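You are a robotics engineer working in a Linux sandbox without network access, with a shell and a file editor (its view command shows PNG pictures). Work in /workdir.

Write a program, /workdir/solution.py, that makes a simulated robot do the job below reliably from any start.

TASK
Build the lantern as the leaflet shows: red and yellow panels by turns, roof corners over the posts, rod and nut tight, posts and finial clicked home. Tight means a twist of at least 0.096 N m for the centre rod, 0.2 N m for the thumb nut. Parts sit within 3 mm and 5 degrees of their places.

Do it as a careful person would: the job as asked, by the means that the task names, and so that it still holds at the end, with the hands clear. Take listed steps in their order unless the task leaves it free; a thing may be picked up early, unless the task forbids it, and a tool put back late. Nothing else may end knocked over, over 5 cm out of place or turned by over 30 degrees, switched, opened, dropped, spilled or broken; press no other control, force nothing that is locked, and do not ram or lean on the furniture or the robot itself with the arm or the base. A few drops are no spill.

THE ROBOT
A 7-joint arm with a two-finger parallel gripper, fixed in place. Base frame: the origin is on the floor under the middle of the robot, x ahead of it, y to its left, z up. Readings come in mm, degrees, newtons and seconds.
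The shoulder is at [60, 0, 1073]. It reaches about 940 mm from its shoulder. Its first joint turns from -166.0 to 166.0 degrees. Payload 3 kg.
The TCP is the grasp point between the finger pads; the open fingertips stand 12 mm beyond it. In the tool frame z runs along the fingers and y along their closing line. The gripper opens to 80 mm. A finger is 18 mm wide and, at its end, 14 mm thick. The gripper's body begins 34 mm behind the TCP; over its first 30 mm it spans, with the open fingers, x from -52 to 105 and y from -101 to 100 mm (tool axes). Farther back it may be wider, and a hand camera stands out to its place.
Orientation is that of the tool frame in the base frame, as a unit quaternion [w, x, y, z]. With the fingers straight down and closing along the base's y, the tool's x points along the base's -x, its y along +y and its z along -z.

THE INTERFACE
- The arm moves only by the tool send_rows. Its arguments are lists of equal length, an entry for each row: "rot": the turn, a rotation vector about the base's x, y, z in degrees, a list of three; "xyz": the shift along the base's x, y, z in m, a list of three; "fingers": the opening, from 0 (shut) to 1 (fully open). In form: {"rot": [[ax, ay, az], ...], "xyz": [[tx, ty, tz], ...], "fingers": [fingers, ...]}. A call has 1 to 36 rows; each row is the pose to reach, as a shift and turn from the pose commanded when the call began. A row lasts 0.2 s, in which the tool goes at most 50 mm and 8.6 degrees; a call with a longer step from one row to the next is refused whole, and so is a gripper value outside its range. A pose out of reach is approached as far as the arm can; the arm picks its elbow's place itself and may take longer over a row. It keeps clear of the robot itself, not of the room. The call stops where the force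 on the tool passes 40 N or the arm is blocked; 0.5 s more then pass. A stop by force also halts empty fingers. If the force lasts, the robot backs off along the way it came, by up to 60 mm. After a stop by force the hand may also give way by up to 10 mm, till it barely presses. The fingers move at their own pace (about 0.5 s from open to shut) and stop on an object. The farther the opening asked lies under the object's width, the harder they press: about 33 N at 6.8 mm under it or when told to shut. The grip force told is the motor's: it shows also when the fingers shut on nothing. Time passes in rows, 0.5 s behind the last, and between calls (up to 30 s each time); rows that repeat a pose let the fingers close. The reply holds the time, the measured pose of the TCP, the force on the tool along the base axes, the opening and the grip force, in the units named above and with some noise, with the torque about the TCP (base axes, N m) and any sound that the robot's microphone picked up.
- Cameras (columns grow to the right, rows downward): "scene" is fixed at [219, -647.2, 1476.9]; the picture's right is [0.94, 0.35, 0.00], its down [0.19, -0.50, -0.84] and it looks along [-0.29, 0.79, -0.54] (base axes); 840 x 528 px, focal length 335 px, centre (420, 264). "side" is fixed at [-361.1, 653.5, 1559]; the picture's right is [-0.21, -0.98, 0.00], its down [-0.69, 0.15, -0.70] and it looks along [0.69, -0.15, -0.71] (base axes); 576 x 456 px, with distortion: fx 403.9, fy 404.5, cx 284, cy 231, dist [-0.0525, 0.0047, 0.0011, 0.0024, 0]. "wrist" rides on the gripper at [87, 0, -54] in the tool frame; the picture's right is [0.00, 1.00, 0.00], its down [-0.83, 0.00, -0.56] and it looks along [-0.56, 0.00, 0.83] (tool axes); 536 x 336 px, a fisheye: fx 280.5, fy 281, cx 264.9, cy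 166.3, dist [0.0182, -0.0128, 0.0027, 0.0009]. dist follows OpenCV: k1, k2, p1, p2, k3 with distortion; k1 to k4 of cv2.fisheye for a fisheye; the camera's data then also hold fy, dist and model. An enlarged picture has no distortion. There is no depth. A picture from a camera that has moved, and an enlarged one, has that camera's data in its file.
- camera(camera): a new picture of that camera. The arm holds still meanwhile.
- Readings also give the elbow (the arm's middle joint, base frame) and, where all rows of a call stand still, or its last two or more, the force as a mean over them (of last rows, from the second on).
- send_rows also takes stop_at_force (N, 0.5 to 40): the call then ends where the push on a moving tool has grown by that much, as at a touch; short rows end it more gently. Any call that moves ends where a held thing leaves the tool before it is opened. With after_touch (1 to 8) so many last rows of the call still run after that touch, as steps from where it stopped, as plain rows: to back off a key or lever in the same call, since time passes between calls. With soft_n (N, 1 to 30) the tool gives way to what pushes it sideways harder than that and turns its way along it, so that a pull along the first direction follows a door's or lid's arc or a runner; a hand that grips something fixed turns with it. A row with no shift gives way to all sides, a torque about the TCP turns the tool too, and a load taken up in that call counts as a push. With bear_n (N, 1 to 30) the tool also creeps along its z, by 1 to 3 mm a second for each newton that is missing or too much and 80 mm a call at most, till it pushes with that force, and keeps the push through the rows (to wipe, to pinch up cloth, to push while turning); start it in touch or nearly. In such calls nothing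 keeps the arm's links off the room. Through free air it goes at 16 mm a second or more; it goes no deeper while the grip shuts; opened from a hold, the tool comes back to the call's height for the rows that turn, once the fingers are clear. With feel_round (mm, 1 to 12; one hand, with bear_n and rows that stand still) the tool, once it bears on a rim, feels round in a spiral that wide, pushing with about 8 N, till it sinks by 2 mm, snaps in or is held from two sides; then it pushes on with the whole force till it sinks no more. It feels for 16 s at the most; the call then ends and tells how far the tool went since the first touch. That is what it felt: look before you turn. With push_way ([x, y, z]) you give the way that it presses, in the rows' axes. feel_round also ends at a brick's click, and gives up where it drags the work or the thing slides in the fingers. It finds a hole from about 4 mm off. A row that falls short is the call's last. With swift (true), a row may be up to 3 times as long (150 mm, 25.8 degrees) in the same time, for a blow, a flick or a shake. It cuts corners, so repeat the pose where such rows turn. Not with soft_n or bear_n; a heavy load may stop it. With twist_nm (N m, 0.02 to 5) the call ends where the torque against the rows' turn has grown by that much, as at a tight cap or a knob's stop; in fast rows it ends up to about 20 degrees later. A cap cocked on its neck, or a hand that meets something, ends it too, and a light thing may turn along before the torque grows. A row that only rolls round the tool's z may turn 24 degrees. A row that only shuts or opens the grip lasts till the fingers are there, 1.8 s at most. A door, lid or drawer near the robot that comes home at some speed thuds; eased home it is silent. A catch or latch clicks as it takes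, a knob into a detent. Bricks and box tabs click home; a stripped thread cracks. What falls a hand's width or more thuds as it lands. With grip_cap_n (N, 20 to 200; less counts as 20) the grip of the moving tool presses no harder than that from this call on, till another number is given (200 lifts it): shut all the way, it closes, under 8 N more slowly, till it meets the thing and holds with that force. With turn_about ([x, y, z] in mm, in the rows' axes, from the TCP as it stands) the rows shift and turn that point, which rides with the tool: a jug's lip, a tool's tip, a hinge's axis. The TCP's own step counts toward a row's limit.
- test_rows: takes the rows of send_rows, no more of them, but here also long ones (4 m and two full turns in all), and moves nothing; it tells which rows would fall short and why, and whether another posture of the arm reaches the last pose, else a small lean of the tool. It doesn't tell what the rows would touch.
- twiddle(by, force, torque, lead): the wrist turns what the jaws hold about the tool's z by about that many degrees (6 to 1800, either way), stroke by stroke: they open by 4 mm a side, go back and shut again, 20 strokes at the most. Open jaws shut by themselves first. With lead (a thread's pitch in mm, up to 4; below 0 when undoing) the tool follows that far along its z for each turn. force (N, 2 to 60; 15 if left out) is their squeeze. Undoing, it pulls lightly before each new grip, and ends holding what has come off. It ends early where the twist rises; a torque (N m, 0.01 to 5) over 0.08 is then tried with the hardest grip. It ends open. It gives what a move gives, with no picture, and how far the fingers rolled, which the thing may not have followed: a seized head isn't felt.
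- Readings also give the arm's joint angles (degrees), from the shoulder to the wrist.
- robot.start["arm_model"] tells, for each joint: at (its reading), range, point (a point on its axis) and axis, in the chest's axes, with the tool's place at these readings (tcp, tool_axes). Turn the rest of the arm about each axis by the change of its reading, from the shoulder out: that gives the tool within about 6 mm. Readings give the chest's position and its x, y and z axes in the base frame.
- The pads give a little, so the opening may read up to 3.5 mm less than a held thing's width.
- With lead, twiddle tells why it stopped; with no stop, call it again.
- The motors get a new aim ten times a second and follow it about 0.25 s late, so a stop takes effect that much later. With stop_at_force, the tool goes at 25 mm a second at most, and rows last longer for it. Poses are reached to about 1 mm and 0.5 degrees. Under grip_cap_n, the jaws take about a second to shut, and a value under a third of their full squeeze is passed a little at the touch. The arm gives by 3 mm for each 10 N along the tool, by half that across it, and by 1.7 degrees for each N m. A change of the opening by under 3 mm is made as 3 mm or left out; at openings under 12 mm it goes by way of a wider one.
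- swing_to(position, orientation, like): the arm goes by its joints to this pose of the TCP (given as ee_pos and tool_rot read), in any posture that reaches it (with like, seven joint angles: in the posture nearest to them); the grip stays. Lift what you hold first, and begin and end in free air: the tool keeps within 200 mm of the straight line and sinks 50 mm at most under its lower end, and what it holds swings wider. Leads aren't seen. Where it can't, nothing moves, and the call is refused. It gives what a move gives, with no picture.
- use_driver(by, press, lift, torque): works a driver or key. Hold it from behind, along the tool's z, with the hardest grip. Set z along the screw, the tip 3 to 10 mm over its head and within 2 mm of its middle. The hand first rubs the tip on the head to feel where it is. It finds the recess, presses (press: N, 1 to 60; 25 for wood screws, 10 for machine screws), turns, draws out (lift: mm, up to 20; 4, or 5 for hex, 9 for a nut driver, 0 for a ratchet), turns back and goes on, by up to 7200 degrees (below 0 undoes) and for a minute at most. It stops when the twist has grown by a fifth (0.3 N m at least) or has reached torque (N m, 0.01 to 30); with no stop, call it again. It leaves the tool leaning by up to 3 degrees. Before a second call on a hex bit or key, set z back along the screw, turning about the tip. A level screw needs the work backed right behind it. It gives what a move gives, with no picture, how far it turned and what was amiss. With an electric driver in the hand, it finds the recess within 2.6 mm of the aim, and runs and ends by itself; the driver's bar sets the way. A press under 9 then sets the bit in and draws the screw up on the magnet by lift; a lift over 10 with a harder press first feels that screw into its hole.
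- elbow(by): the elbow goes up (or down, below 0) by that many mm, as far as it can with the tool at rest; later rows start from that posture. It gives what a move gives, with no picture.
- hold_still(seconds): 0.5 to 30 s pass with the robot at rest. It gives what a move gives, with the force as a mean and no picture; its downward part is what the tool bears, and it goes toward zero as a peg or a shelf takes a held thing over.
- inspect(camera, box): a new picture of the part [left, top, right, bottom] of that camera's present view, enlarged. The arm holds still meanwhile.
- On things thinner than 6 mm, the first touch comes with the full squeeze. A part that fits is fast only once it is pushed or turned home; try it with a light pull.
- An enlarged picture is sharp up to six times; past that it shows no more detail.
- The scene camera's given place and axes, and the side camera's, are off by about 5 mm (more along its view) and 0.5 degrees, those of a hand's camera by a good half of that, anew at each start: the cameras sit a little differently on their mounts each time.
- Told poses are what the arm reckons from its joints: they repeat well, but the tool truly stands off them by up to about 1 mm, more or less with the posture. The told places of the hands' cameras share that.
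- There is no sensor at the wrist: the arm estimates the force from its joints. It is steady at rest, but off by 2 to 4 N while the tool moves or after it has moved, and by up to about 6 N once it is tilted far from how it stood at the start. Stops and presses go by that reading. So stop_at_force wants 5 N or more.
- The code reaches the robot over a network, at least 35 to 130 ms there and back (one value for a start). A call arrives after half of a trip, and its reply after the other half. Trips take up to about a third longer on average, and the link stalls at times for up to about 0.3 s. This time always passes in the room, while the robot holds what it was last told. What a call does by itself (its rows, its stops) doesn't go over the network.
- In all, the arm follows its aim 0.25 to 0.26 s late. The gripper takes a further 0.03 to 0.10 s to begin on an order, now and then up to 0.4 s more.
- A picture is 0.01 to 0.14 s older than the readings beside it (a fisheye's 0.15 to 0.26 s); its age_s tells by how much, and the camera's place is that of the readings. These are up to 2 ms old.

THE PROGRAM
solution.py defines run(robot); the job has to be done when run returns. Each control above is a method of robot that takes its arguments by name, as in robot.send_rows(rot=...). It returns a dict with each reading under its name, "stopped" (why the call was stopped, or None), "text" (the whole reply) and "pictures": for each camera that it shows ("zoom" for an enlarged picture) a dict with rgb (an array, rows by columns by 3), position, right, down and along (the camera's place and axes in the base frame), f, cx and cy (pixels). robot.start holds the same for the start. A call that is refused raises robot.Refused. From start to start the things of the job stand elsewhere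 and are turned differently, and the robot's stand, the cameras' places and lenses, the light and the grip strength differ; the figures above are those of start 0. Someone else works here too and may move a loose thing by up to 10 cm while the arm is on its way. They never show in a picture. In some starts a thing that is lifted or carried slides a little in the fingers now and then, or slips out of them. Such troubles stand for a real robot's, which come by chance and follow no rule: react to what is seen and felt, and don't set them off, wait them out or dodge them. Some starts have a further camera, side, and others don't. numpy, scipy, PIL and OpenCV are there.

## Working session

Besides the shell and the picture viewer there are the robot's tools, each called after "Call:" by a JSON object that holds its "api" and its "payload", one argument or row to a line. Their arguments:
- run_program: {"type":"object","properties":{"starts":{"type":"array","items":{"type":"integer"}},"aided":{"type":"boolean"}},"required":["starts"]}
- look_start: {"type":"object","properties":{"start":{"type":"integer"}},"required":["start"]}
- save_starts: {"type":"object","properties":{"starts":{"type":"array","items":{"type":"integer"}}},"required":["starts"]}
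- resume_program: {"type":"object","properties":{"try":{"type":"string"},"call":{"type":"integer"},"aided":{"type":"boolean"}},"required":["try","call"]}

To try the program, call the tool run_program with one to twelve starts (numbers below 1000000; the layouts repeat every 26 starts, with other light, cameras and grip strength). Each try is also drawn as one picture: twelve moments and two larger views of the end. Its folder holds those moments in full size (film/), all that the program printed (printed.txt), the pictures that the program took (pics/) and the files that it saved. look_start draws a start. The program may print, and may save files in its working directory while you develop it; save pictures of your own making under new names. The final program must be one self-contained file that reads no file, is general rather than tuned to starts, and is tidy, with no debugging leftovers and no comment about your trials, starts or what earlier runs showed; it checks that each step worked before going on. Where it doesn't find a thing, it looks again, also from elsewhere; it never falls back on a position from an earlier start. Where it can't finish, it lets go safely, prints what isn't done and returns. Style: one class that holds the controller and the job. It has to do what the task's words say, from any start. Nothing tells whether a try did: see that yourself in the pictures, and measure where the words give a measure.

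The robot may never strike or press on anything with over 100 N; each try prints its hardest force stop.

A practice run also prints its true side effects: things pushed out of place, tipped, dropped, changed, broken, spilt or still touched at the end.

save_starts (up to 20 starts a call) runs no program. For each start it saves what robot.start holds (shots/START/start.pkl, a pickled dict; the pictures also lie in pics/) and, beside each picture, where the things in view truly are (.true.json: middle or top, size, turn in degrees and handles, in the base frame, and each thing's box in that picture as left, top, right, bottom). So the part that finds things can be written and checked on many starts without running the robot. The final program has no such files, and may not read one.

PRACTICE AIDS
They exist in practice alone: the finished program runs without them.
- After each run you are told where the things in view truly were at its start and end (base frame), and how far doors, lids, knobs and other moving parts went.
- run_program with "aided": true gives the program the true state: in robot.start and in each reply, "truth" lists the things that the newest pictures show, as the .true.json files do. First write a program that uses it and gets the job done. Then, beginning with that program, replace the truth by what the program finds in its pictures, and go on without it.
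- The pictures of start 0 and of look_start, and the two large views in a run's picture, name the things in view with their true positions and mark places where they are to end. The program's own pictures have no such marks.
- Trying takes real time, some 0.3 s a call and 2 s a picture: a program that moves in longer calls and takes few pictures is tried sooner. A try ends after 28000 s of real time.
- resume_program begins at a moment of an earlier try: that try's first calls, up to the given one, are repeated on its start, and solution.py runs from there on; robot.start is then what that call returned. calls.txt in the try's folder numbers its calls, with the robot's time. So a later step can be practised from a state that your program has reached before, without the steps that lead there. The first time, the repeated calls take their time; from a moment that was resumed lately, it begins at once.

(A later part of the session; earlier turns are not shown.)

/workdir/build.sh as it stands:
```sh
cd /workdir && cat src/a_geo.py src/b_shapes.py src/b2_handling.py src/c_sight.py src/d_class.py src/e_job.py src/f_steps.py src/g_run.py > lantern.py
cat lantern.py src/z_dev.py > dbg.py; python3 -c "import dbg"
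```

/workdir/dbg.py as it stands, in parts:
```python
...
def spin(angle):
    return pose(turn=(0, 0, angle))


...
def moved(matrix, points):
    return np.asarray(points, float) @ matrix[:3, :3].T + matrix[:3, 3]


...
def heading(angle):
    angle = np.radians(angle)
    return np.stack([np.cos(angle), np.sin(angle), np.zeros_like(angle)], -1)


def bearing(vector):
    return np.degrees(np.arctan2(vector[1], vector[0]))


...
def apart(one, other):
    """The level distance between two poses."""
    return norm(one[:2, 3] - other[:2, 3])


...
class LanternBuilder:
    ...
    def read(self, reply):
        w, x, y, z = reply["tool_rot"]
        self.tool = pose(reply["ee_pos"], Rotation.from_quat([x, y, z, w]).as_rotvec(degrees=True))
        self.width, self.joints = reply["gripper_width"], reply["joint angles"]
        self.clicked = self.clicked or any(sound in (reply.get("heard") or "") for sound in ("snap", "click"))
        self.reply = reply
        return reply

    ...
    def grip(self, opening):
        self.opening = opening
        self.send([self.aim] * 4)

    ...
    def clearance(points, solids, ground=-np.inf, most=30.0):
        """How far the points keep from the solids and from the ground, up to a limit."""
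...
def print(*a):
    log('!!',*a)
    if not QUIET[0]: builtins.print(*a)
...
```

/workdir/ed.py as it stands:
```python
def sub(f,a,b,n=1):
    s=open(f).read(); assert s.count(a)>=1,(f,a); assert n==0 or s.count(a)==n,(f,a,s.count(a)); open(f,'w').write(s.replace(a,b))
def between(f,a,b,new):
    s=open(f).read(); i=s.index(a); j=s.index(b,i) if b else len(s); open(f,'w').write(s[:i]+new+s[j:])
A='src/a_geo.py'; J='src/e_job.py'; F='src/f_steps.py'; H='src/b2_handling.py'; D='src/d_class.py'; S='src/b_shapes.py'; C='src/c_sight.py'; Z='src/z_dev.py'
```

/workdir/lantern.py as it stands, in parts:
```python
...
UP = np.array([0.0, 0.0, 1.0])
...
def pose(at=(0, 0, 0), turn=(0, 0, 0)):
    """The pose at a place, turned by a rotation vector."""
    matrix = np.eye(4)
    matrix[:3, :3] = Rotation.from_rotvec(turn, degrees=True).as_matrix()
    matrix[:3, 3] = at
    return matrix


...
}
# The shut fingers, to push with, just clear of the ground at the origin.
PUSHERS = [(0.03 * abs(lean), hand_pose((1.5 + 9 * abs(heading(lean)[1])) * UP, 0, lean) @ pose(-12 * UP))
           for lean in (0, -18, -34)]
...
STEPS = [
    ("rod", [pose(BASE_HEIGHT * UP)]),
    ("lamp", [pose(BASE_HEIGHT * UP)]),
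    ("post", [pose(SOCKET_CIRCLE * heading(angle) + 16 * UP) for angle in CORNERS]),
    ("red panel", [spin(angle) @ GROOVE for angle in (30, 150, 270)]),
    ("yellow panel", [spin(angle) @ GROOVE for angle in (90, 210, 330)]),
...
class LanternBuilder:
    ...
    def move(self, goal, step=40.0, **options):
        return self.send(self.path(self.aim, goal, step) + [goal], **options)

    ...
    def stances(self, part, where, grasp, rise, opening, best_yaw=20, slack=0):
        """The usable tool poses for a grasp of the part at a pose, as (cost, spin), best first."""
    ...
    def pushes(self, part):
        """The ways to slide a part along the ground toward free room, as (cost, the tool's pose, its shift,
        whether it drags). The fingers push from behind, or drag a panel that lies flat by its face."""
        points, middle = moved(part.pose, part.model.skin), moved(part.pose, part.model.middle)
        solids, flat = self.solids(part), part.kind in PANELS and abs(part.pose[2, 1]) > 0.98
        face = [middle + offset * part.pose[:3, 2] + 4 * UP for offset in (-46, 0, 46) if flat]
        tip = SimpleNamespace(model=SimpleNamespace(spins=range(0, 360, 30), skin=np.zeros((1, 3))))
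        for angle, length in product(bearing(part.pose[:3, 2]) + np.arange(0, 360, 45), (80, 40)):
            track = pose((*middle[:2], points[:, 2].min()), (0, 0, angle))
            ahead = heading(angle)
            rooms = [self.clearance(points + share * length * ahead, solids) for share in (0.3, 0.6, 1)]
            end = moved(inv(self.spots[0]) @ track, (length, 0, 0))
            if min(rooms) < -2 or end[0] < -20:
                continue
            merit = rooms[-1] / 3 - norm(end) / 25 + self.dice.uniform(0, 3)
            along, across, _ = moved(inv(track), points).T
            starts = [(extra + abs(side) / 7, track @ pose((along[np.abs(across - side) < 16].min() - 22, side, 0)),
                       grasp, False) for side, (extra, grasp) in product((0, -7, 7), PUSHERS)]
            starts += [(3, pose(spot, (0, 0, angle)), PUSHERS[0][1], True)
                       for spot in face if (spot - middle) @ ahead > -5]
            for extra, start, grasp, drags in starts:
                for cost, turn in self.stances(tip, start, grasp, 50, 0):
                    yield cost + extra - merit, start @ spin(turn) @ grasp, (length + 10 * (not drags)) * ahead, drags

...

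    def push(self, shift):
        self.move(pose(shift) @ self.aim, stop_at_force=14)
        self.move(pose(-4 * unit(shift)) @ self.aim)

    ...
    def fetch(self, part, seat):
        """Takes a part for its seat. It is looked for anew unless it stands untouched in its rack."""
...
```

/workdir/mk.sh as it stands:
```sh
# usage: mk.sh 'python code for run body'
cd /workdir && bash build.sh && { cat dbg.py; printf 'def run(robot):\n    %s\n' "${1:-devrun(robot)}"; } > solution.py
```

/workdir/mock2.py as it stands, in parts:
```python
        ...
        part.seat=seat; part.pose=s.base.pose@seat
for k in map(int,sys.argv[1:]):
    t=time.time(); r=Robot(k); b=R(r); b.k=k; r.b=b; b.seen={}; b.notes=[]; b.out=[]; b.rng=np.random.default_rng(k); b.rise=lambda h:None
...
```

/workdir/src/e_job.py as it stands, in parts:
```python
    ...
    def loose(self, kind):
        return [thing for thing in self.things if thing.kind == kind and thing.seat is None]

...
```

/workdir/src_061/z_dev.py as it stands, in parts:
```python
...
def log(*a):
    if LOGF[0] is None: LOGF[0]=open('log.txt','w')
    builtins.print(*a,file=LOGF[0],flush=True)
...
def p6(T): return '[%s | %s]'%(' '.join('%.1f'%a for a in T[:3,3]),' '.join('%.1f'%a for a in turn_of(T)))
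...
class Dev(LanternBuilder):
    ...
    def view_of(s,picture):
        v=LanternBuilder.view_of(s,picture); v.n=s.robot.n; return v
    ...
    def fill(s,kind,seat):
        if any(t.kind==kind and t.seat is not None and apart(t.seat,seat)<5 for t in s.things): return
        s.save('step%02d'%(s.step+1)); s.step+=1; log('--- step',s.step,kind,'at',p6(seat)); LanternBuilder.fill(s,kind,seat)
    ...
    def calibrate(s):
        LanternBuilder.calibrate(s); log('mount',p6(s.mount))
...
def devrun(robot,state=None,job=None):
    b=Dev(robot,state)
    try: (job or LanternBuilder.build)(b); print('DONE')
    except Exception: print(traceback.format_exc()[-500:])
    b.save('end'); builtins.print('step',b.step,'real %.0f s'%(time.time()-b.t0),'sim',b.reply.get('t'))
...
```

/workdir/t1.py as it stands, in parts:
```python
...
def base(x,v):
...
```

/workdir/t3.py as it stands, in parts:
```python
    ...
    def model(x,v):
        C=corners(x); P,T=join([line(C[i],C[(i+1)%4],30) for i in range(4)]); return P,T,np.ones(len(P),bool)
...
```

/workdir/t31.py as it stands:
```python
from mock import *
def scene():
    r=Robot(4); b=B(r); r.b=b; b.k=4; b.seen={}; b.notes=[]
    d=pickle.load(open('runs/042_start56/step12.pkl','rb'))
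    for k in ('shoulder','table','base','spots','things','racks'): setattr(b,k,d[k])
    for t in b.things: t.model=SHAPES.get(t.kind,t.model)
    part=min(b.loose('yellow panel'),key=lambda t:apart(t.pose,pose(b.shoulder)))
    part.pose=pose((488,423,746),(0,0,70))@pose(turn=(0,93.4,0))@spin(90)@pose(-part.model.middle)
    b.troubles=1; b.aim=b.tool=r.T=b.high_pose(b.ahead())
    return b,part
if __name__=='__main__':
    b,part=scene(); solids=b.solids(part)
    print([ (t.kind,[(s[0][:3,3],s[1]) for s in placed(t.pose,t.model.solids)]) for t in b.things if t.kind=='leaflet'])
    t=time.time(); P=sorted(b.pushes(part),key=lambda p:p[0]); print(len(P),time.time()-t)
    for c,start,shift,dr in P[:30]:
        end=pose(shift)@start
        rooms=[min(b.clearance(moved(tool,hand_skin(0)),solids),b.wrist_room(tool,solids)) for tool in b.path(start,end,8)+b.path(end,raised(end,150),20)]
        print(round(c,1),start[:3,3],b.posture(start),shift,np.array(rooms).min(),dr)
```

```bash
cd /workdir && python3 - <<'E'
from ed import *
sub(J,'''        face = [middle + offset * part.pose[:3, 2] + 4 * UP for offset in (-46, 0, 46) if flat]
''','''        face = [part.pose[:3, :3] @ spot for spot in product((-17, 0, 17), (0,), (-54, 0, 54)) if flat]
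''')
sub(J,'''            starts += [(3, pose(spot, (0, 0, angle)), PUSHERS[0][1], True)
                       for spot in face if (spot - middle) @ ahead > -5]
''','''            starts += [(3 + norm(np.cross(spot, ahead)) / 15, pose(middle + spot + 4 * UP, (0, 0, angle)),
                        PUSHERS[0][1], True) for spot in face if spot @ ahead > -5]
''')
E
bash build.sh && awk 'length>120' lantern.py | wc -l && python3 t31.py | head -24
```

```text
0
[('leaflet', [(array([490.2, 687.1, 874.9]), array([150., 210.,   2.]))])]
62 7.607293367385864
13.9 [457.9 340.3 753.6] [-0.   0.  59.4] [17.1 47.   0. ] -4.680037486631363 False
14.9 [451.3 342.7 753.6] [-0.   0.  58.8] [17.1 47.   0. ] -4.4748919403583685 False
14.9 [464.5 337.9 753.6] [-0.   0.  60.1] [17.1 47.   0. ] -1.1253121642052744 False
16.2 [457.9 340.3 753.6] [-0.   0.  59.4] [30.8 84.6  0. ] -30.905593035713316 False
16.5 [457.9 340.3 753.6] [  0.    0.  -60.6] [17.1 47.   0. ] -3.5613870637313534 False
16.5 [457.9 340.3 753.6] [-0.   0.  89.4] [17.1 47.   0. ] -5.611063040030834 False
16.6 [457.9 340.3 753.6] [ -0.   -0.  119.4] [17.1 47.   0. ] -5.636229039073557 False
17.2 [451.3 342.7 753.6] [-0.   0.  58.8] [30.8 84.6  0. ] -31.21622228254524 False
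17.2 [464.5 337.9 753.6] [-0.   0.  60.1] [30.8 84.6  0. ] -28.72612367057458 False
17.5 [451.3 342.7 753.6] [-0.  -0.  88.8] [17.1 47.   0. ] -7.232627723957796 False
17.5 [464.5 337.9 753.6] [-0.  -0.  90.1] [17.1 47.   0. ] -2.025939732740137 False
17.8 [454.8 341.4 755.8] [ 15.7   8.8 -60.9] [17.1 47.   0. ] -5.858417415540724 False
18.8 [457.9 340.3 753.6] [  0.    0.  -60.6] [30.8 84.6  0. ] -30.905593035713316 False
18.9 [457.9 340.3 753.6] [-0.   0.  89.4] [30.8 84.6  0. ] -30.905593035713316 False
19.0 [457.9 340.3 753.6] [ -0.   -0.  119.4] [30.8 84.6  0. ] -30.905593035713373 False
19.0 [461.4 339.  755.8] [ 15.6   8.9 -60.2] [17.1 47.   0. ] -5.678457262525561 False
19.3 [461.6 340.9 755.8] [  9.1  15.5 -30.4] [17.1 47.   0. ] -6.414772517140036 False
19.8 [464.5 337.9 753.6] [ -0.    0.  -59.9] [17.1 47.   0. ] -3.5296341783627323 False
19.9 [451.3 342.7 753.6] [-0.  -0.  88.8] [30.8 84.6  0. ] -31.216222282545292 False
19.9 [464.5 337.9 753.6] [-0.  -0.  90.1] [30.8 84.6  0. ] -28.72612367057458 False
20.0 [464.5 337.9 753.6] [  0.   -0.  120.1] [17.1 47.   0. ] 0.9295837783203531 False
20.1 [454.8 341.4 755.8] [ 15.7   8.8 -60.9] [30.8 84.6  0. ] -6.393533291483342 False
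```

```bash
cd /workdir && sed -i 's/in P\[:30\]:/in [p for p in P if p[3]]:/' t31.py && cat >> t31.py <<'E'
    points=moved(part.pose,part.model.skin)
    print('room now',b.clearance(points,solids))
    for angle in bearing(part.pose[:3,2])+np.arange(0,360,45):
        print(round(angle),[round(b.clearance(points+l*heading(angle),solids),1) for l in (12,24,40,48,80)])
E
python3 t31.py
```

```text
[('leaflet', [(array([490.2, 687.1, 874.9]), array([150., 210.,   2.]))])]
62 6.889439105987549
23.4 [485.5 366.5 766.7] [-0.   0.  59.2] [-13.7 -37.6   0. ] 10.282019599097072 True
23.5 [485.5 366.5 766.7] [  0.    0.  -30.8] [-13.7 -37.6   0. ] -4.418636549019876 True
23.6 [485.5 366.5 766.7] [-0.   0.  89.2] [-13.7 -37.6   0. ] 6.33315398104625 True
23.7 [485.5 366.5 766.7] [-0.   0.  59.2] [-27.4 -75.2   0. ] -4.42814977143621 True
23.7 [485.5 366.5 766.7] [  0.    0.  -30.8] [-27.4 -75.2   0. ] -6.032899834830777 True
23.7 [485.5 366.5 766.7] [ -0.   -0.  119.2] [-13.7 -37.6   0. ] 3.5190517645915715 True
23.9 [485.5 366.5 766.7] [-0.   0.  89.2] [-27.4 -75.2   0. ] -4.42814977143621 True
24.0 [485.5 366.5 766.7] [ -0.   -0.  119.2] [-27.4 -75.2   0. ] -4.42814977143621 True
24.2 [485.5 366.5 766.7] [ -0.    0.  149.2] [-13.7 -37.6   0. ] -4.418636549019924 True
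24.4 [485.5 366.5 766.7] [-0.  -0.  74.2] [ 16.9 -36.3   0. ] 2.5747046040022816 True
24.5 [469.6 372.3 766.7] [-0.   0.  57.7] [-13.7 -37.6   0. ] 3.2195387413951213 True
24.5 [485.5 366.5 766.7] [ -0.    0.  149.2] [-27.4 -75.2   0. ] -6.032899834830749 True
24.7 [469.6 372.3 766.7] [-0.   0.  57.7] [-27.4 -75.2   0. ] -4.42814977143621 True
24.9 [485.5 366.5 766.7] [  0.    0.  -45.8] [ 16.9 -36.3   0. ] -2.8617234133794236 True
25.0 [485.5 366.5 766.7] [-0.  -0.  74.2] [ 33.8 -72.5   0. ] -4.42814977143621 True
25.0 [485.5 366.5 766.7] [  0.    0.  104.2] [ 16.9 -36.3   0. ] -2.322832822157207 True
25.3 [485.5 366.5 766.7] [ -0.   -0.  134.2] [ 16.9 -36.3   0. ] -2.8617234133794236 True
25.4 [485.5 366.5 766.7] [  0.    0.  -45.8] [ 33.8 -72.5   0. ] -4.42814977143621 True
25.6 [485.5 366.5 766.7] [  0.    0.  104.2] [ 33.8 -72.5   0. ] -4.42814977143621 True
25.9 [485.5 366.5 766.7] [ -0.   -0.  134.2] [ 33.8 -72.5   0. ] -4.42814977143621 True
room now 5.960269265983989
70 [np.float64(6.0), np.float64(6.1), np.float64(6.0), np.float64(4.9), np.float64(-0.6)]
115 [np.float64(-2.3), np.float64(-9.0), np.float64(-11.6), np.float64(-12.1), np.float64(-12.1)]
160 [np.float64(-5.5), np.float64(-9.6), np.float64(-10.4), np.float64(-10.8), np.float64(-11.6)]
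205 [np.float64(-2.2), np.float64(-8.3), np.float64(-8.8), np.float64(-8.3), np.float64(-7.9)]
250 [np.float64(6.1), np.float64(6.5), np.float64(5.0), np.float64(1.9), np.float64(1.9)]
295 [np.float64(14.5), np.float64(8.2), np.float64(-0.7), np.float64(-0.3), np.float64(0.1)]
340 [np.float64(13.3), np.float64(1.9), np.float64(-2.4), np.float64(-2.8), np.float64(-3.6)]
385 [np.float64(14.5), np.float64(8.3), np.float64(-1.8), np.float64(-4.4), np.float64(-4.8)]
```

```bash
cd /workdir && cat > t32.py <<'E'
from t31 import *
import mock2
b,part=scene(); b.__class__=mock2.R; b.out=[]
print(b.spots[0][:3,3])
tip = SimpleNamespace(model=SimpleNamespace(spins=range(0, 360, 30), skin=np.zeros((1, 3))))
print(b.stances(tip,pose((485.5,366.5,753),(0,0,250)),PUSHERS[0][1],50,0))
print(b.stances(tip,pose((457.9,340.3,740),(0,0,70)),PUSHERS[0][1],50,0))
seat=dict(STEPS)['yellow panel'][0]
b.ways=''
old=b.send
def drag(shift): b.move(pose(shift)@b.aim); print('drag',shift)
def push(shift): b.move(pose(shift)@b.aim); print('push',shift)
b.drag,b.push=drag,push
try: b.fetch(part,seat)
except RuntimeError as e: print(e)
print(b.ways)
E
sed -i 's/^for k in map(int,sys.argv\[1:\]):/for k in map(int,sys.argv[1:]) if __name__=="__main__" else []:/' mock2.py; time python3 t32.py; grep -n "def pushes" -A26 lantern.py
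```

```text
[296.  352.3 739.9]
[(np.float64(14.533794144822807), 120), (np.float64(14.543597285992755), 210), (np.float64(14.718692540169855), 240), (np.float64(14.796677483682902), 270), (np.float64(15.318692540169854), 300)]
[(np.float64(7.4049517678835866), 30), (np.float64(9.979513505077556), 270), (np.float64(10.028372994696811), 60), (np.float64(10.168413211214412), 90)]
drag [-13.7 -37.6   0. ]
N1H
1360:    def pushes(self, part):
1361-        """The ways to slide a part along the ground toward free room, as (cost, the tool's pose, its shift,
1362-        whether it drags). The fingers push from behind, or drag a panel that lies flat by its face."""
1363-        points, middle = moved(part.pose, part.model.skin), moved(part.pose, part.model.middle)
1364-        solids, flat = self.solids(part), part.kind in PANELS and abs(part.pose[2, 1]) > 0.98
1365-        face = [part.pose[:3, :3] @ spot for spot in product((-17, 0, 17), (0,), (-54, 0, 54)) if flat]
1366-        tip = SimpleNamespace(model=SimpleNamespace(spins=range(0, 360, 30), skin=np.zeros((1, 3))))
1367-        for angle, length in product(bearing(part.pose[:3, 2]) + np.arange(0, 360, 45), (80, 40)):
1368-            track = pose((*middle[:2], points[:, 2].min()), (0, 0, angle))
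1369-            ahead = heading(angle)
1370-            rooms = [self.clearance(points + share * length * ahead, solids) for share in (0.3, 0.6, 1)]
1371-            end = moved(inv(self.spots[0]) @ track, (length, 0, 0))
1372-            if min(rooms) < -2 or end[0] < -20:
1373-                continue
1374-            merit = rooms[-1] / 3 - norm(end) / 25 + self.dice.uniform(0, 3)
1375-            along, across, _ = moved(inv(track), points).T
1376-            starts = [(extra + abs(side) / 7, track @ pose((along[np.abs(across - side) < 16].min() - 22, side, 0)),
1377-                       grasp, False) for side, (extra, grasp) in product((0, -7, 7), PUSHERS)]
1378-            starts += [(3 + norm(np.cross(spot, ahead)) / 15, pose(middle + spot + 4 * UP, (0, 0, angle)),
1379-                        PUSHERS[0][1], True) for spot in face if spot @ ahead > -5]
1380-            for extra, start, grasp, drags in starts:
1381-                for cost, turn in self.stances(tip, start, grasp, 50, 0):
1382-                    yield cost + extra - merit, start @ spin(turn) @ grasp, (length + 10 * (not drags)) * ahead, drags
1383-
1384-    def nudge(self, part):
1385-        """Slides a part that can't be taken where it lies, with the fingers shut."""
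1386-        solids = self.solids(part)
real	0m14.086s
user	0m14.186s
sys	0m0.092s
```

```bash
cd /workdir && cat >> src/z_dev.py <<'E'

def case134(robot):
    def job(b):
        b.read(robot.start); b.aim=b.tool; b.opening=b.width; b.mount=np.eye(4); b.cast[:]=0
        b.wide_view=b.view_of(b.robot.camera(camera='wrist')['pictures']['wrist'])
        part=min(b.loose('yellow panel'),key=lambda t:apart(t.pose,pose(b.shoulder)))
        part.pose=pose((488,423,746),(0,0,70))@pose(turn=(0,93.4,0))@spin(90)@pose(-part.model.middle)
        b.grip(80); b.calibrate(); log(p6(b.base.pose))
        seats=sorted(dict(STEPS)['yellow panel'],key=lambda seat:-apart(b.base.pose@seat,pose(b.shoulder)))
        b.fill('yellow panel',seats[0])
    devrun(robot,('042_start56','step12'),job)
E
bash mk.sh 'case134(robot)'
```

```text
(no output)
```

Call:
{"api": "resume_program", "payload": {
  "try": "061_start134",
  "call": 384,
  "aided": true
}}

```text
start 134: the program ran to its end; ended at 1418 s after 161 calls; force stops 0; side effects: none; picture: runs/062_start134/film.png
truly, at the start (base frame, mm): lantern base middle [379.0, 477.0, 763.0], turned -52.0 degrees; red panel middle [569.0, 392.0, 814.0], turned -135.0 degrees; yellow panel middle [675.0, 286.0, 814.0], turned -135.0 degrees; red panel middle [605.0, 357.0, 814.0], turned -135.0 degrees; yellow panel middle [711.0, 251.0, 814.0], turned -135.0 degrees; red panel middle [640.0, 322.0, 814.0], turned -135.0 degrees; yellow panel middle [746.0, 216.0, 814.0], turned -135.0 degrees; tube lamp middle [680.0, 163.0, 785.0], turned 57.0 degrees; spoked top frame middle [509.0, 240.0, 760.0], turned -45.0 degrees; lantern roof middle [167.0, 611.0, 772.0], turned 128.0 degrees; centre rod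 middle [99.0, 757.0, 848.0], turned 45.0 degrees; thumb nut middle [577.0, 119.0, 754.0], turned 65.0 degrees; roof finial middle [25.0, 682.0, 764.0], turned 45.0 degrees; corner post middle [152.0, 824.0, 820.0], turned 45.0 degrees; corner post middle [187.0, 788.0, 820.0], turned 45.0 degrees; corner post middle [223.0, 753.0, 820.0], turned 45.0 degrees
truly, at the end (base frame, mm): lantern base middle [380.0, 477.0, 763.0], turned -52.0 degrees; red panel middle [433.0, 519.0, 822.0], turned -52.0 degrees; yellow panel middle [369.0, 546.0, 822.0], turned -172.0 degrees; red panel middle [317.0, 502.0, 822.0], turned -112.0 degrees; yellow panel middle [708.0, 253.0, 814.0], turned -135.0 degrees; red panel middle [389.0, 410.0, 822.0], turned -172.0 degrees; yellow panel middle [744.0, 218.0, 814.0], turned -135.0 degrees; tube lamp middle [381.0, 477.0, 811.0], turned 80.0 degrees; spoked top frame middle [507.0, 241.0, 760.0], turned -45.0 degrees; lantern roof middle [167.0, 611.0, 772.0], turned 128.0 degrees; centre rod middle [380.0, 477.0, 874.0], turned 131.0 degrees; thumb nut middle [575.0, 120.0, 754.0], turned 65.0 degrees; roof finial middle [25.0, 682.0, 764.0], turned 45.0 degrees; corner post middle [350.0, 405.0, 828.0], turned 6.0 degrees; corner post middle [302.0, 466.0, 828.0], turned 4.0 degrees; corner post middle [428.0, 416.0, 828.0], turned 21.0 degrees
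Trying again, as the yellow panel slipped out of the fingers.
DONE
step 12 real 684 s sim 1418.3
```

```bash
cd /workdir; cp good_061.py solution.py; cut -c1-210 runs/062_start134/log.txt | head -90; grep -n "bear_n" -B4 -A3 runs/062_start134/trace.txt | cut -c1-200
```

```text
 fit81 #391 base q=0.91 seen 0.58 d [0.1 1.1 -0.1 | 0.0 0.0 0.2]  true-fit [ 0.6 -0.6  0.3] tilt 0/0.0 yaw -52
 fit82 #391 base q=0.91 seen 0.58 d [0.1 1.1 6.8 | 0.0 0.0 0.2]  true-fit [ 0.6 -0.5  0.3] tilt 0/0.0 yaw -52
 fit83 #391 base q=0.92 seen 0.58 d [0.1 1.1 -7.1 | 0.0 0.0 0.2]  true-fit [ 0.6 -0.6  0.3] tilt 0/0.0 yaw -52
 fit84 #391 base q=0.54 seen 0.58 d [-2.6 1.5 13.5 | 0.0 0.0 0.2]  true-fit [ 3.3 -1.   0.6] tilt 0/0.0 yaw -52
 fit85 #391 base q=0.91 seen 0.58 d [0.1 1.1 -14.1 | 0.0 0.0 0.2]  true-fit [ 0.6 -0.6  0.2] tilt 0/0.0 yaw -52
 fit86 #391 base q=0.92 seen 0.52 d [0.0 -0.0 -0.0 | 0.0 0.0 -0.0]  true-fit [ 0.6 -0.5  0.3] tilt 0/0.0 yaw -52
mount [-0.6 -0.7 4.8 | -0.2 -0.1 0.2]
[379.4 477.5 739.7 | 0.0 0.0 8.2]
== saved step12 call 391 real 28 s sim 906.4 {'camera': 1, 'send_rows': 18, 'inspect': 4}
--- step 12 yellow panel at [0.0 67.5 16.0 | 0.0 0.0 180.0]
 joints [15, 27, 44, 112, -25, 51, -164]
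 plan yellow panel H NONE tests 0 0.0s
 joints [15, 27, 44, 112, -25, 51, -164]
 search87 #398 yellow panel 0.10 [484.8 415.3 747.1 | 2.3 0.4 -11.3] true-fit [  2.9  10.3 -67.1] tilt 92/2.3 yaw 160 0.4s
 search88 #401 yellow panel 0.07 [490.7 437.0 740.3 | 0.7 1.3 4.6] true-fit [ -4.3 -13.3 -60.3] tilt 92/1.5 yaw 160 1.3s
 search89 #401 yellow panel 0.60 [465.0 361.2 748.6 | 17.1 118.1 112.1] true-fit [ 0.3 -0.2  0.1] tilt 92/92.3 yaw 160 23.3s
 fit90 #401 yellow panel q=0.82 seen 0.76 d [-1.3 2.5 -0.5 | 0.7 -1.8 -6.2] settle 30 of 0.50 0.82 0.33 0.62 0.81 0.39 0.79 0.41 0.60 0.65 0.44 0.50 0.64 0.57 0.36 0.68 0.60 0.79 0.32 0.29 0.53 0.57 0.30 0.38 0
 plan yellow panel H NONE tests 0 0.0s
 plan yellow panel 0 NONE tests 0 0.0s
 plan yellow panel 0 NONE tests 0 0.0s
 plan yellow panel 1 NONE tests 0 0.1s
 plan yellow panel 1 NONE tests 0 0.2s
 plan yellow panel 2 NONE tests 0 0.5s
 plan yellow panel 2 NONE tests 0 0.5s
 plan yellow panel 3 NONE tests 0 0.0s
 plan yellow panel 3 NONE tests 0 0.0s
!! NUDGE yellow panel
   #407 send_rows {'stop_at_force': 7}: stopped in row 8: the force on the tool changed by as much as was asked; the commanded pose now lies on the row's line, as far along as the tool got
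 nudged #409 [-13. -36.   0.] [ 0. -0. 91.]
 joints [26, 24, 11, 131, -11, 26, -84]
 search91 #414 yellow panel 0.11 [473.5 393.7 747.8 | 0.7 -0.2 3.6] true-fit [  0.8  -7.9 -66.8] tilt 92/0.7 yaw 160 0.3s
 search92 #416 yellow panel 0.10 [470.0 400.0 739.6 | -1.5 0.1 18.5] true-fit [  4.1 -16.7 -58.6] tilt 92/1.5 yaw 160 1.1s
 search93 #416 yellow panel 0.56 [451.4 323.3 749.6 | 15.9 117.9 111.4] true-fit [ 0.  -0.2  0.2] tilt 92/92.4 yaw 160 21.8s
 fit94 #416 yellow panel q=0.77 seen 0.75 d [0.0 0.0 -0.0 | -0.0 -0.0 -0.0] settle 0 of 0.77 0.77 0.34 0.49 0.68 0.38 0.57 0.47 0.60 0.61 0.41 0.38 0.57 0.56 0.43 0.55 0.41 0.77 0.58 0.76 0.14 0.55 0.23 0.60 0.
 plan yellow panel H NONE tests 0 0.0s
 plan yellow panel 0 NONE tests 0 0.0s
 plan yellow panel 0 NONE tests 0 0.0s
 plan yellow panel 1 pick [  7. -23.  30.] 408 tests 1 0.1s
 fit95 #420 yellow panel q=0.83 seen 0.55 d [0.4 0.7 -0.2 | 0.0 -0.0 0.1]  true-fit [-0.5 -0.9  0.5] tilt 92/87.6 yaw 160
   #423 send_rows {'stop_at_force': 7}: stopped in row 9: the force on the tool changed by as much as was asked; the commanded pose now lies on the row's line, as far along as the tool got
 picked #425 w 55.0 g 30
 fit96 #430 yellow panel held q=0.94 seen 0.54 d [-1.4 0.0 0.1 | 0.3 0.2 -0.4] foot [-1.2  0.3  0.4] first 0.94 true-fit [-0.2 -0.4  1.4] tilt 180/0.3 yaw -123
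   #432 send_rows {'stop_at_force': 8}: stopped in row 4: the force on the tool changed by as much as was asked; the commanded pose now lies on the row's line, as far along as the tool got
 put down #434 [221.2 402.9 739.7 | 0.0 0.0 56.2] [-61.  20.  72.]
 joints [-57, -32, 150, 123, -35, 75, -32] UNWOUND [75, -32, 0, 137, 0, 70, 0]
 search97 #441 yellow panel 0.04 [221.1 391.2 747.9 | -1.2 -0.1 33.9] true-fit [ 58.4 -27.5 -71.9] tilt 90/1.2 yaw -123 0.3s
 search98 #443 yellow panel 0.08 [239.4 385.0 739.6 | 0.4 -0.8 91.7] true-fit [ 39.9 -19.1 -63.6] tilt 90/0.9 yaw -123 1.0s
 search99 #443 yellow panel 0.20 [244.3 405.5 675.6 | 8.4 -9.7 60.8] true-fit [ 39.1 -27.3   1.9] tilt 90/12.2 yaw -123 18.6s
 search100 #449 yellow panel 0.17 [235.3 363.2 740.0 | 0.9 -0.0 146.5] true-fit [ 43.   2. -64.] tilt 90/0.7 yaw -123 3.2s
 search101 #449 yellow panel 0.34 [238.4 404.2 695.2 | 12.4 -8.3 54.2] true-fit [ 42.5 -22.9 -17.1] tilt 90/14.4 yaw -123 21.2s
 search102 #453 yellow panel 0.04 [238.5 375.4 747.6 | -0.3 0.5 38.3] true-fit [ 40.1 -10.9 -71.6] tilt 90/0.6 yaw -123 0.3s
 search103 #455 yellow panel 0.10 [236.6 364.9 740.7 | -1.7 1.5 130.9] true-fit [ 43.3  -1.9 -64.7] tilt 90/1.8 yaw -123 1.2s
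 search104 #455 yellow panel 0.21 [239.5 406.7 684.2 | 26.3 17.5 -51.0] true-fit [35.1 -8.4  0.9] tilt 90/30.5 yaw -123 21.4s
 search105 #455 yellow panel 0.16 [263.8 369.6 747.6 | 0.5 -1.9 72.6] true-fit [ 16.5  -3.  -71.6] tilt 90/1.8 yaw -123 4.0s
 search106 #455 yellow panel 0.32 [212.8 387.6 725.6 | 39.2 67.4 -8.4] true-fit [13.5 14.5  2.5] tilt 90/77.9 yaw -123 22.1s
 search107 #459 yellow panel 0.05 [256.6 343.3 747.3 | -0.7 -2.4 120.8] true-fit [ 24.1  23.3 -71.2] tilt 90/2.1 yaw -123 0.3s
 search108 #461 yellow panel 0.08 [285.8 337.2 739.1 | -0.4 -0.4 31.0] true-fit [ -6.2  27.5 -63.1] tilt 90/0.6 yaw -123 1.2s
 search109 #461 yellow panel 0.77 [223.4 401.2 741.4 | 81.8 44.4 44.2] true-fit [ 0.4 -0.1  0.7] tilt 90/90.0 yaw -123 22.2s
 fit110 #461 yellow panel q=0.83 seen 0.75 d [0.0 0.0 -0.0 | -0.0 0.0 -0.0] settle 0 of 0.83 0.84 0.35 0.84 0.82 0.31 0.83 0.49 0.63 0.65 0.49 0.48 0.64 0.64 0.49 0.37 0.58 0.66 0.63 0.83 0.76 0.48 0.38 0.82 0.
 plan yellow panel H NONE tests 0 0.0s
 plan yellow panel 0 NONE tests 0 0.0s
 plan yellow panel 0 NONE tests 0 0.0s
   #462 test_rows {}: would fall short: row 2, 3, 4, 5, 6, 7 (row 2: joint 5, 6, 7 at its end (1 is at the shoulder); short by 39.0 mm and 31.0 degrees; another posture of the arm reaches the last pose)
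   #463 test_rows {}: would fall short: row 2, 3, 4, 5, 6, 7, 8, 9 (row 2: joint 5, 6, 7 at its end (1 is at the shoulder); short by 39.0 mm and 31.0 degrees; another posture of the arm reaches the last pose)
 plan yellow panel 1 pick [-26.   4.  81.] 385 tests 3 0.3s
 fit111 #467 yellow panel q=1.00 seen 0.50 d [0.1 -0.1 -0.0 | 0.0 0.0 0.0]  true-fit [0.3 0.  0.7] tilt 90/90.0 yaw -123
   #469 send_rows {'stop_at_force': 12}: stopped in row 2: the force on the tool changed by as much as was asked; the commanded pose now lies on the row's line, as far along as the tool got
   #471 send_rows {'stop_at_force': 20}: stopped in row 3: the held thing left the tool; the commanded pose is now the measured one
!! Trying again, as the yellow panel slipped out of the fingers.
 joints [27, 18, 44, 142, -56, 48, -30]
 search112 #478 yellow panel 0.08 [279.3 353.7 747.6 | 0.5 -0.5 28.9] true-fit [ -0.9  12.  -71.6] tilt 90/0.7 yaw -124 0.3s
 search113 #480 yellow panel 0.08 [268.2 353.3 740.2 | -0.6 0.4 77.9] true-fit [  9.8  10.9 -64.2] tilt 90/0.7 yaw -124 1.2s
 search114 #480 yellow panel 0.82 [222.9 402.2 741.6 | 81.9 44.2 43.9] true-fit [ 0.  -0.8  0.5] tilt 90/90.1 yaw -124 21.7s
 fit115 #480 yellow panel q=0.89 seen 0.75 d [-0.0 0.0 0.0 | -0.0 0.0 -0.0] settle 0 of 0.89 0.89 0.37 0.62 0.87 0.34 0.89 0.49 0.66 0.68 0.49 0.50 0.66 0.66 0.48 0.68 0.84 0.24 0.88 0.77 0.54 0.87 0.87 0.50 0.
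 plan yellow panel H NONE tests 0 0.0s
 plan yellow panel 0 NONE tests 0 0.0s
 plan yellow panel 0 NONE tests 0 0.0s
 plan yellow panel 1 pick [-37.   7.  80.] 408 tests 1 0.3s
 fit116 #484 yellow panel q=0.98 seen 0.50 d [0.2 -0.3 -0.2 | -0.0 -0.0 -0.0]  true-fit [-0.2 -0.5  0.7] tilt 90/90.0 yaw -124
   #487 send_rows {'stop_at_force': 7}: stopped in row 4: the force on the tool changed by as much as was asked; the commanded pose now lies on the row's line, as far along as the tool got
 picked #489 w 54.7 g 30
 fit117 #494 yellow panel held q=1.00 seen 0.46 d [0.2 0.1 0.6 | 0.1 -0.0 -0.1] foot [ 0.2 -0.3  0.6] first 0.99 true-fit [ 1.  -0.5 -0. ] tilt 0/0.2 yaw -124
   #496 send_rows {'stop_at_force': 8}: stopped in row 4: the force on the tool changed by as much as was asked; the commanded pose now lies on the row's line, as far along as the tool got
 put down #498 [370.9 302.8 739.7 | 0.0 0.0 56.2] [ 49.  17. 108.]
 joints [-52, 61, 75, 130, -15, 62, -107] UNWOUND [37, -32, 1, 137, 0, 71, 0]
 search118 #505 yellow panel 0.45 [371.9 302.2 746.8 | 1.3 -0.1 57.2] true-fit [-0.4  1.2 -6.7] tilt 0/1.3 yaw -124 0.5s
 search119 #507 yellow panel 0.74 [372.1 302.3 739.8 | 0.0 -0.1 56.7] true-fit [-0.1 -0.3  0.2] tilt 0/0.1 yaw -124 1.1s
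 search120 #507 yellow panel 0.75 [372.1 302.4 739.8 | 0.0 -0.1 56.7] true-fit [-0.1 -0.3  0.2] tilt 0/0.1 yaw -124 24.1s
 fit121 #507 yellow panel q=0.89 seen 0.76 d [0.0 0.0 -0.0 | 0.0 -0.0 0.0] settle 0 of 0.89 0.89 0.58 0.89 0.89 0.48 0.87 0.17 0.89 0.43 0.27 0.47 0.57 0.42 0.89 0.32 0.24 0.40 0.30 0.45 0.11 0.25 0.90 0.34 0.3
 plan yellow panel H pick [-5. 23. 12.] 449 tests 1 0.3s
18-404 send_rows t969.7 [484.8, 367.0, 891.9] w0.0 g23 F[-1.2, 0.4, 0.5] J[27, 18, 14, 125, -7, 39, -84] 
19-405 send_rows t973.5 [485.0, 366.9, 816.7] w0.0 g24 F[0.4, 0.0, 1.1] J[30, 27, 10, 124, -10, 30, -82] {'stop_at_force': 12}
20-406 send_rows t976.2 [484.5, 367.2, 766.1] w0.0 g23 F[-1.0, -0.1, 1.4] J[31, 34, 9, 122, -12, 25, -81] {'stop_at_force': 8}
21-407 send_rows t978.4 [484.7, 366.8, 763.9] w0.0 g23 F[-0.6, -0.3, 2.2] J[31, 34, 9, 122, -12, 24, -81] {'stop_at_force': 7}
22:408 send_rows t982.0 [472.6, 331.1, 764.2] w0.0 g23 F[1.1, 3.9, 8.1] J[28, 31, 9, 129, -13, 21, -82] {'bear_n': 8, 'stop_at_force': 20}
23-409 send_rows t983.5 [471.2, 329.0, 810.5] w0.0 g24 F[-0.2, 0.0, 0.4] J[26, 24, 11, 131, -11, 26, -84] 
24-410 send_rows t988.3 [458.1, 382.0, 938.2] w0.0 g23 F[0.3, 0.3, 0.3] J[42, 14, 1, 120, 5, 53, 26] 
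25-411 send_rows t989.3 [459.7, 384.0, 941.9] w0.0 g23 F[0.5, -0.1, 0.4] J[42, 14, 1, 119, 5, 54, 27] 
```

```bash
cd /workdir && python3 - <<'E'
from ed import *
sub(J,'''    def push(self, shift):
''','''    def push(self, shift):
        """Pushes what lies before the fingertips along, and draws back from it a little."""
''')
sub(H,'# The shut fingers, to push with, just clear of the ground at the origin.','# The shut fingers, to push with, just clear of the ground at the origin; the first stand upright.')
E
bash build.sh && awk 'length>120' lantern.py | wc -l && timeout 200 python3 -u mock.py 3 | cut -c1-200 && python3 t32.py | tail -2 && cp lantern.py solution.py && cp lantern.py cand_063.py && diff good_061.py solution.py | grep -c '^[<>]'; grep -c "case134\|devrun" solution.py
```

```text
0
Trying again, as the roof has turned with the nut.
3 {'stretch': (714, 'yellow panel'), '-stretch': (-342, 'lamp'), '-rad': (-379, 'lamp'), 'yaw': (180, 'nut'), '-yaw': (100, 'rod'), '-room': (-1, 'post', ['fill', 'install', 'push_home', 'lower', 'low
drag [-13.7 -37.6   0. ]
N1H
37
0
```

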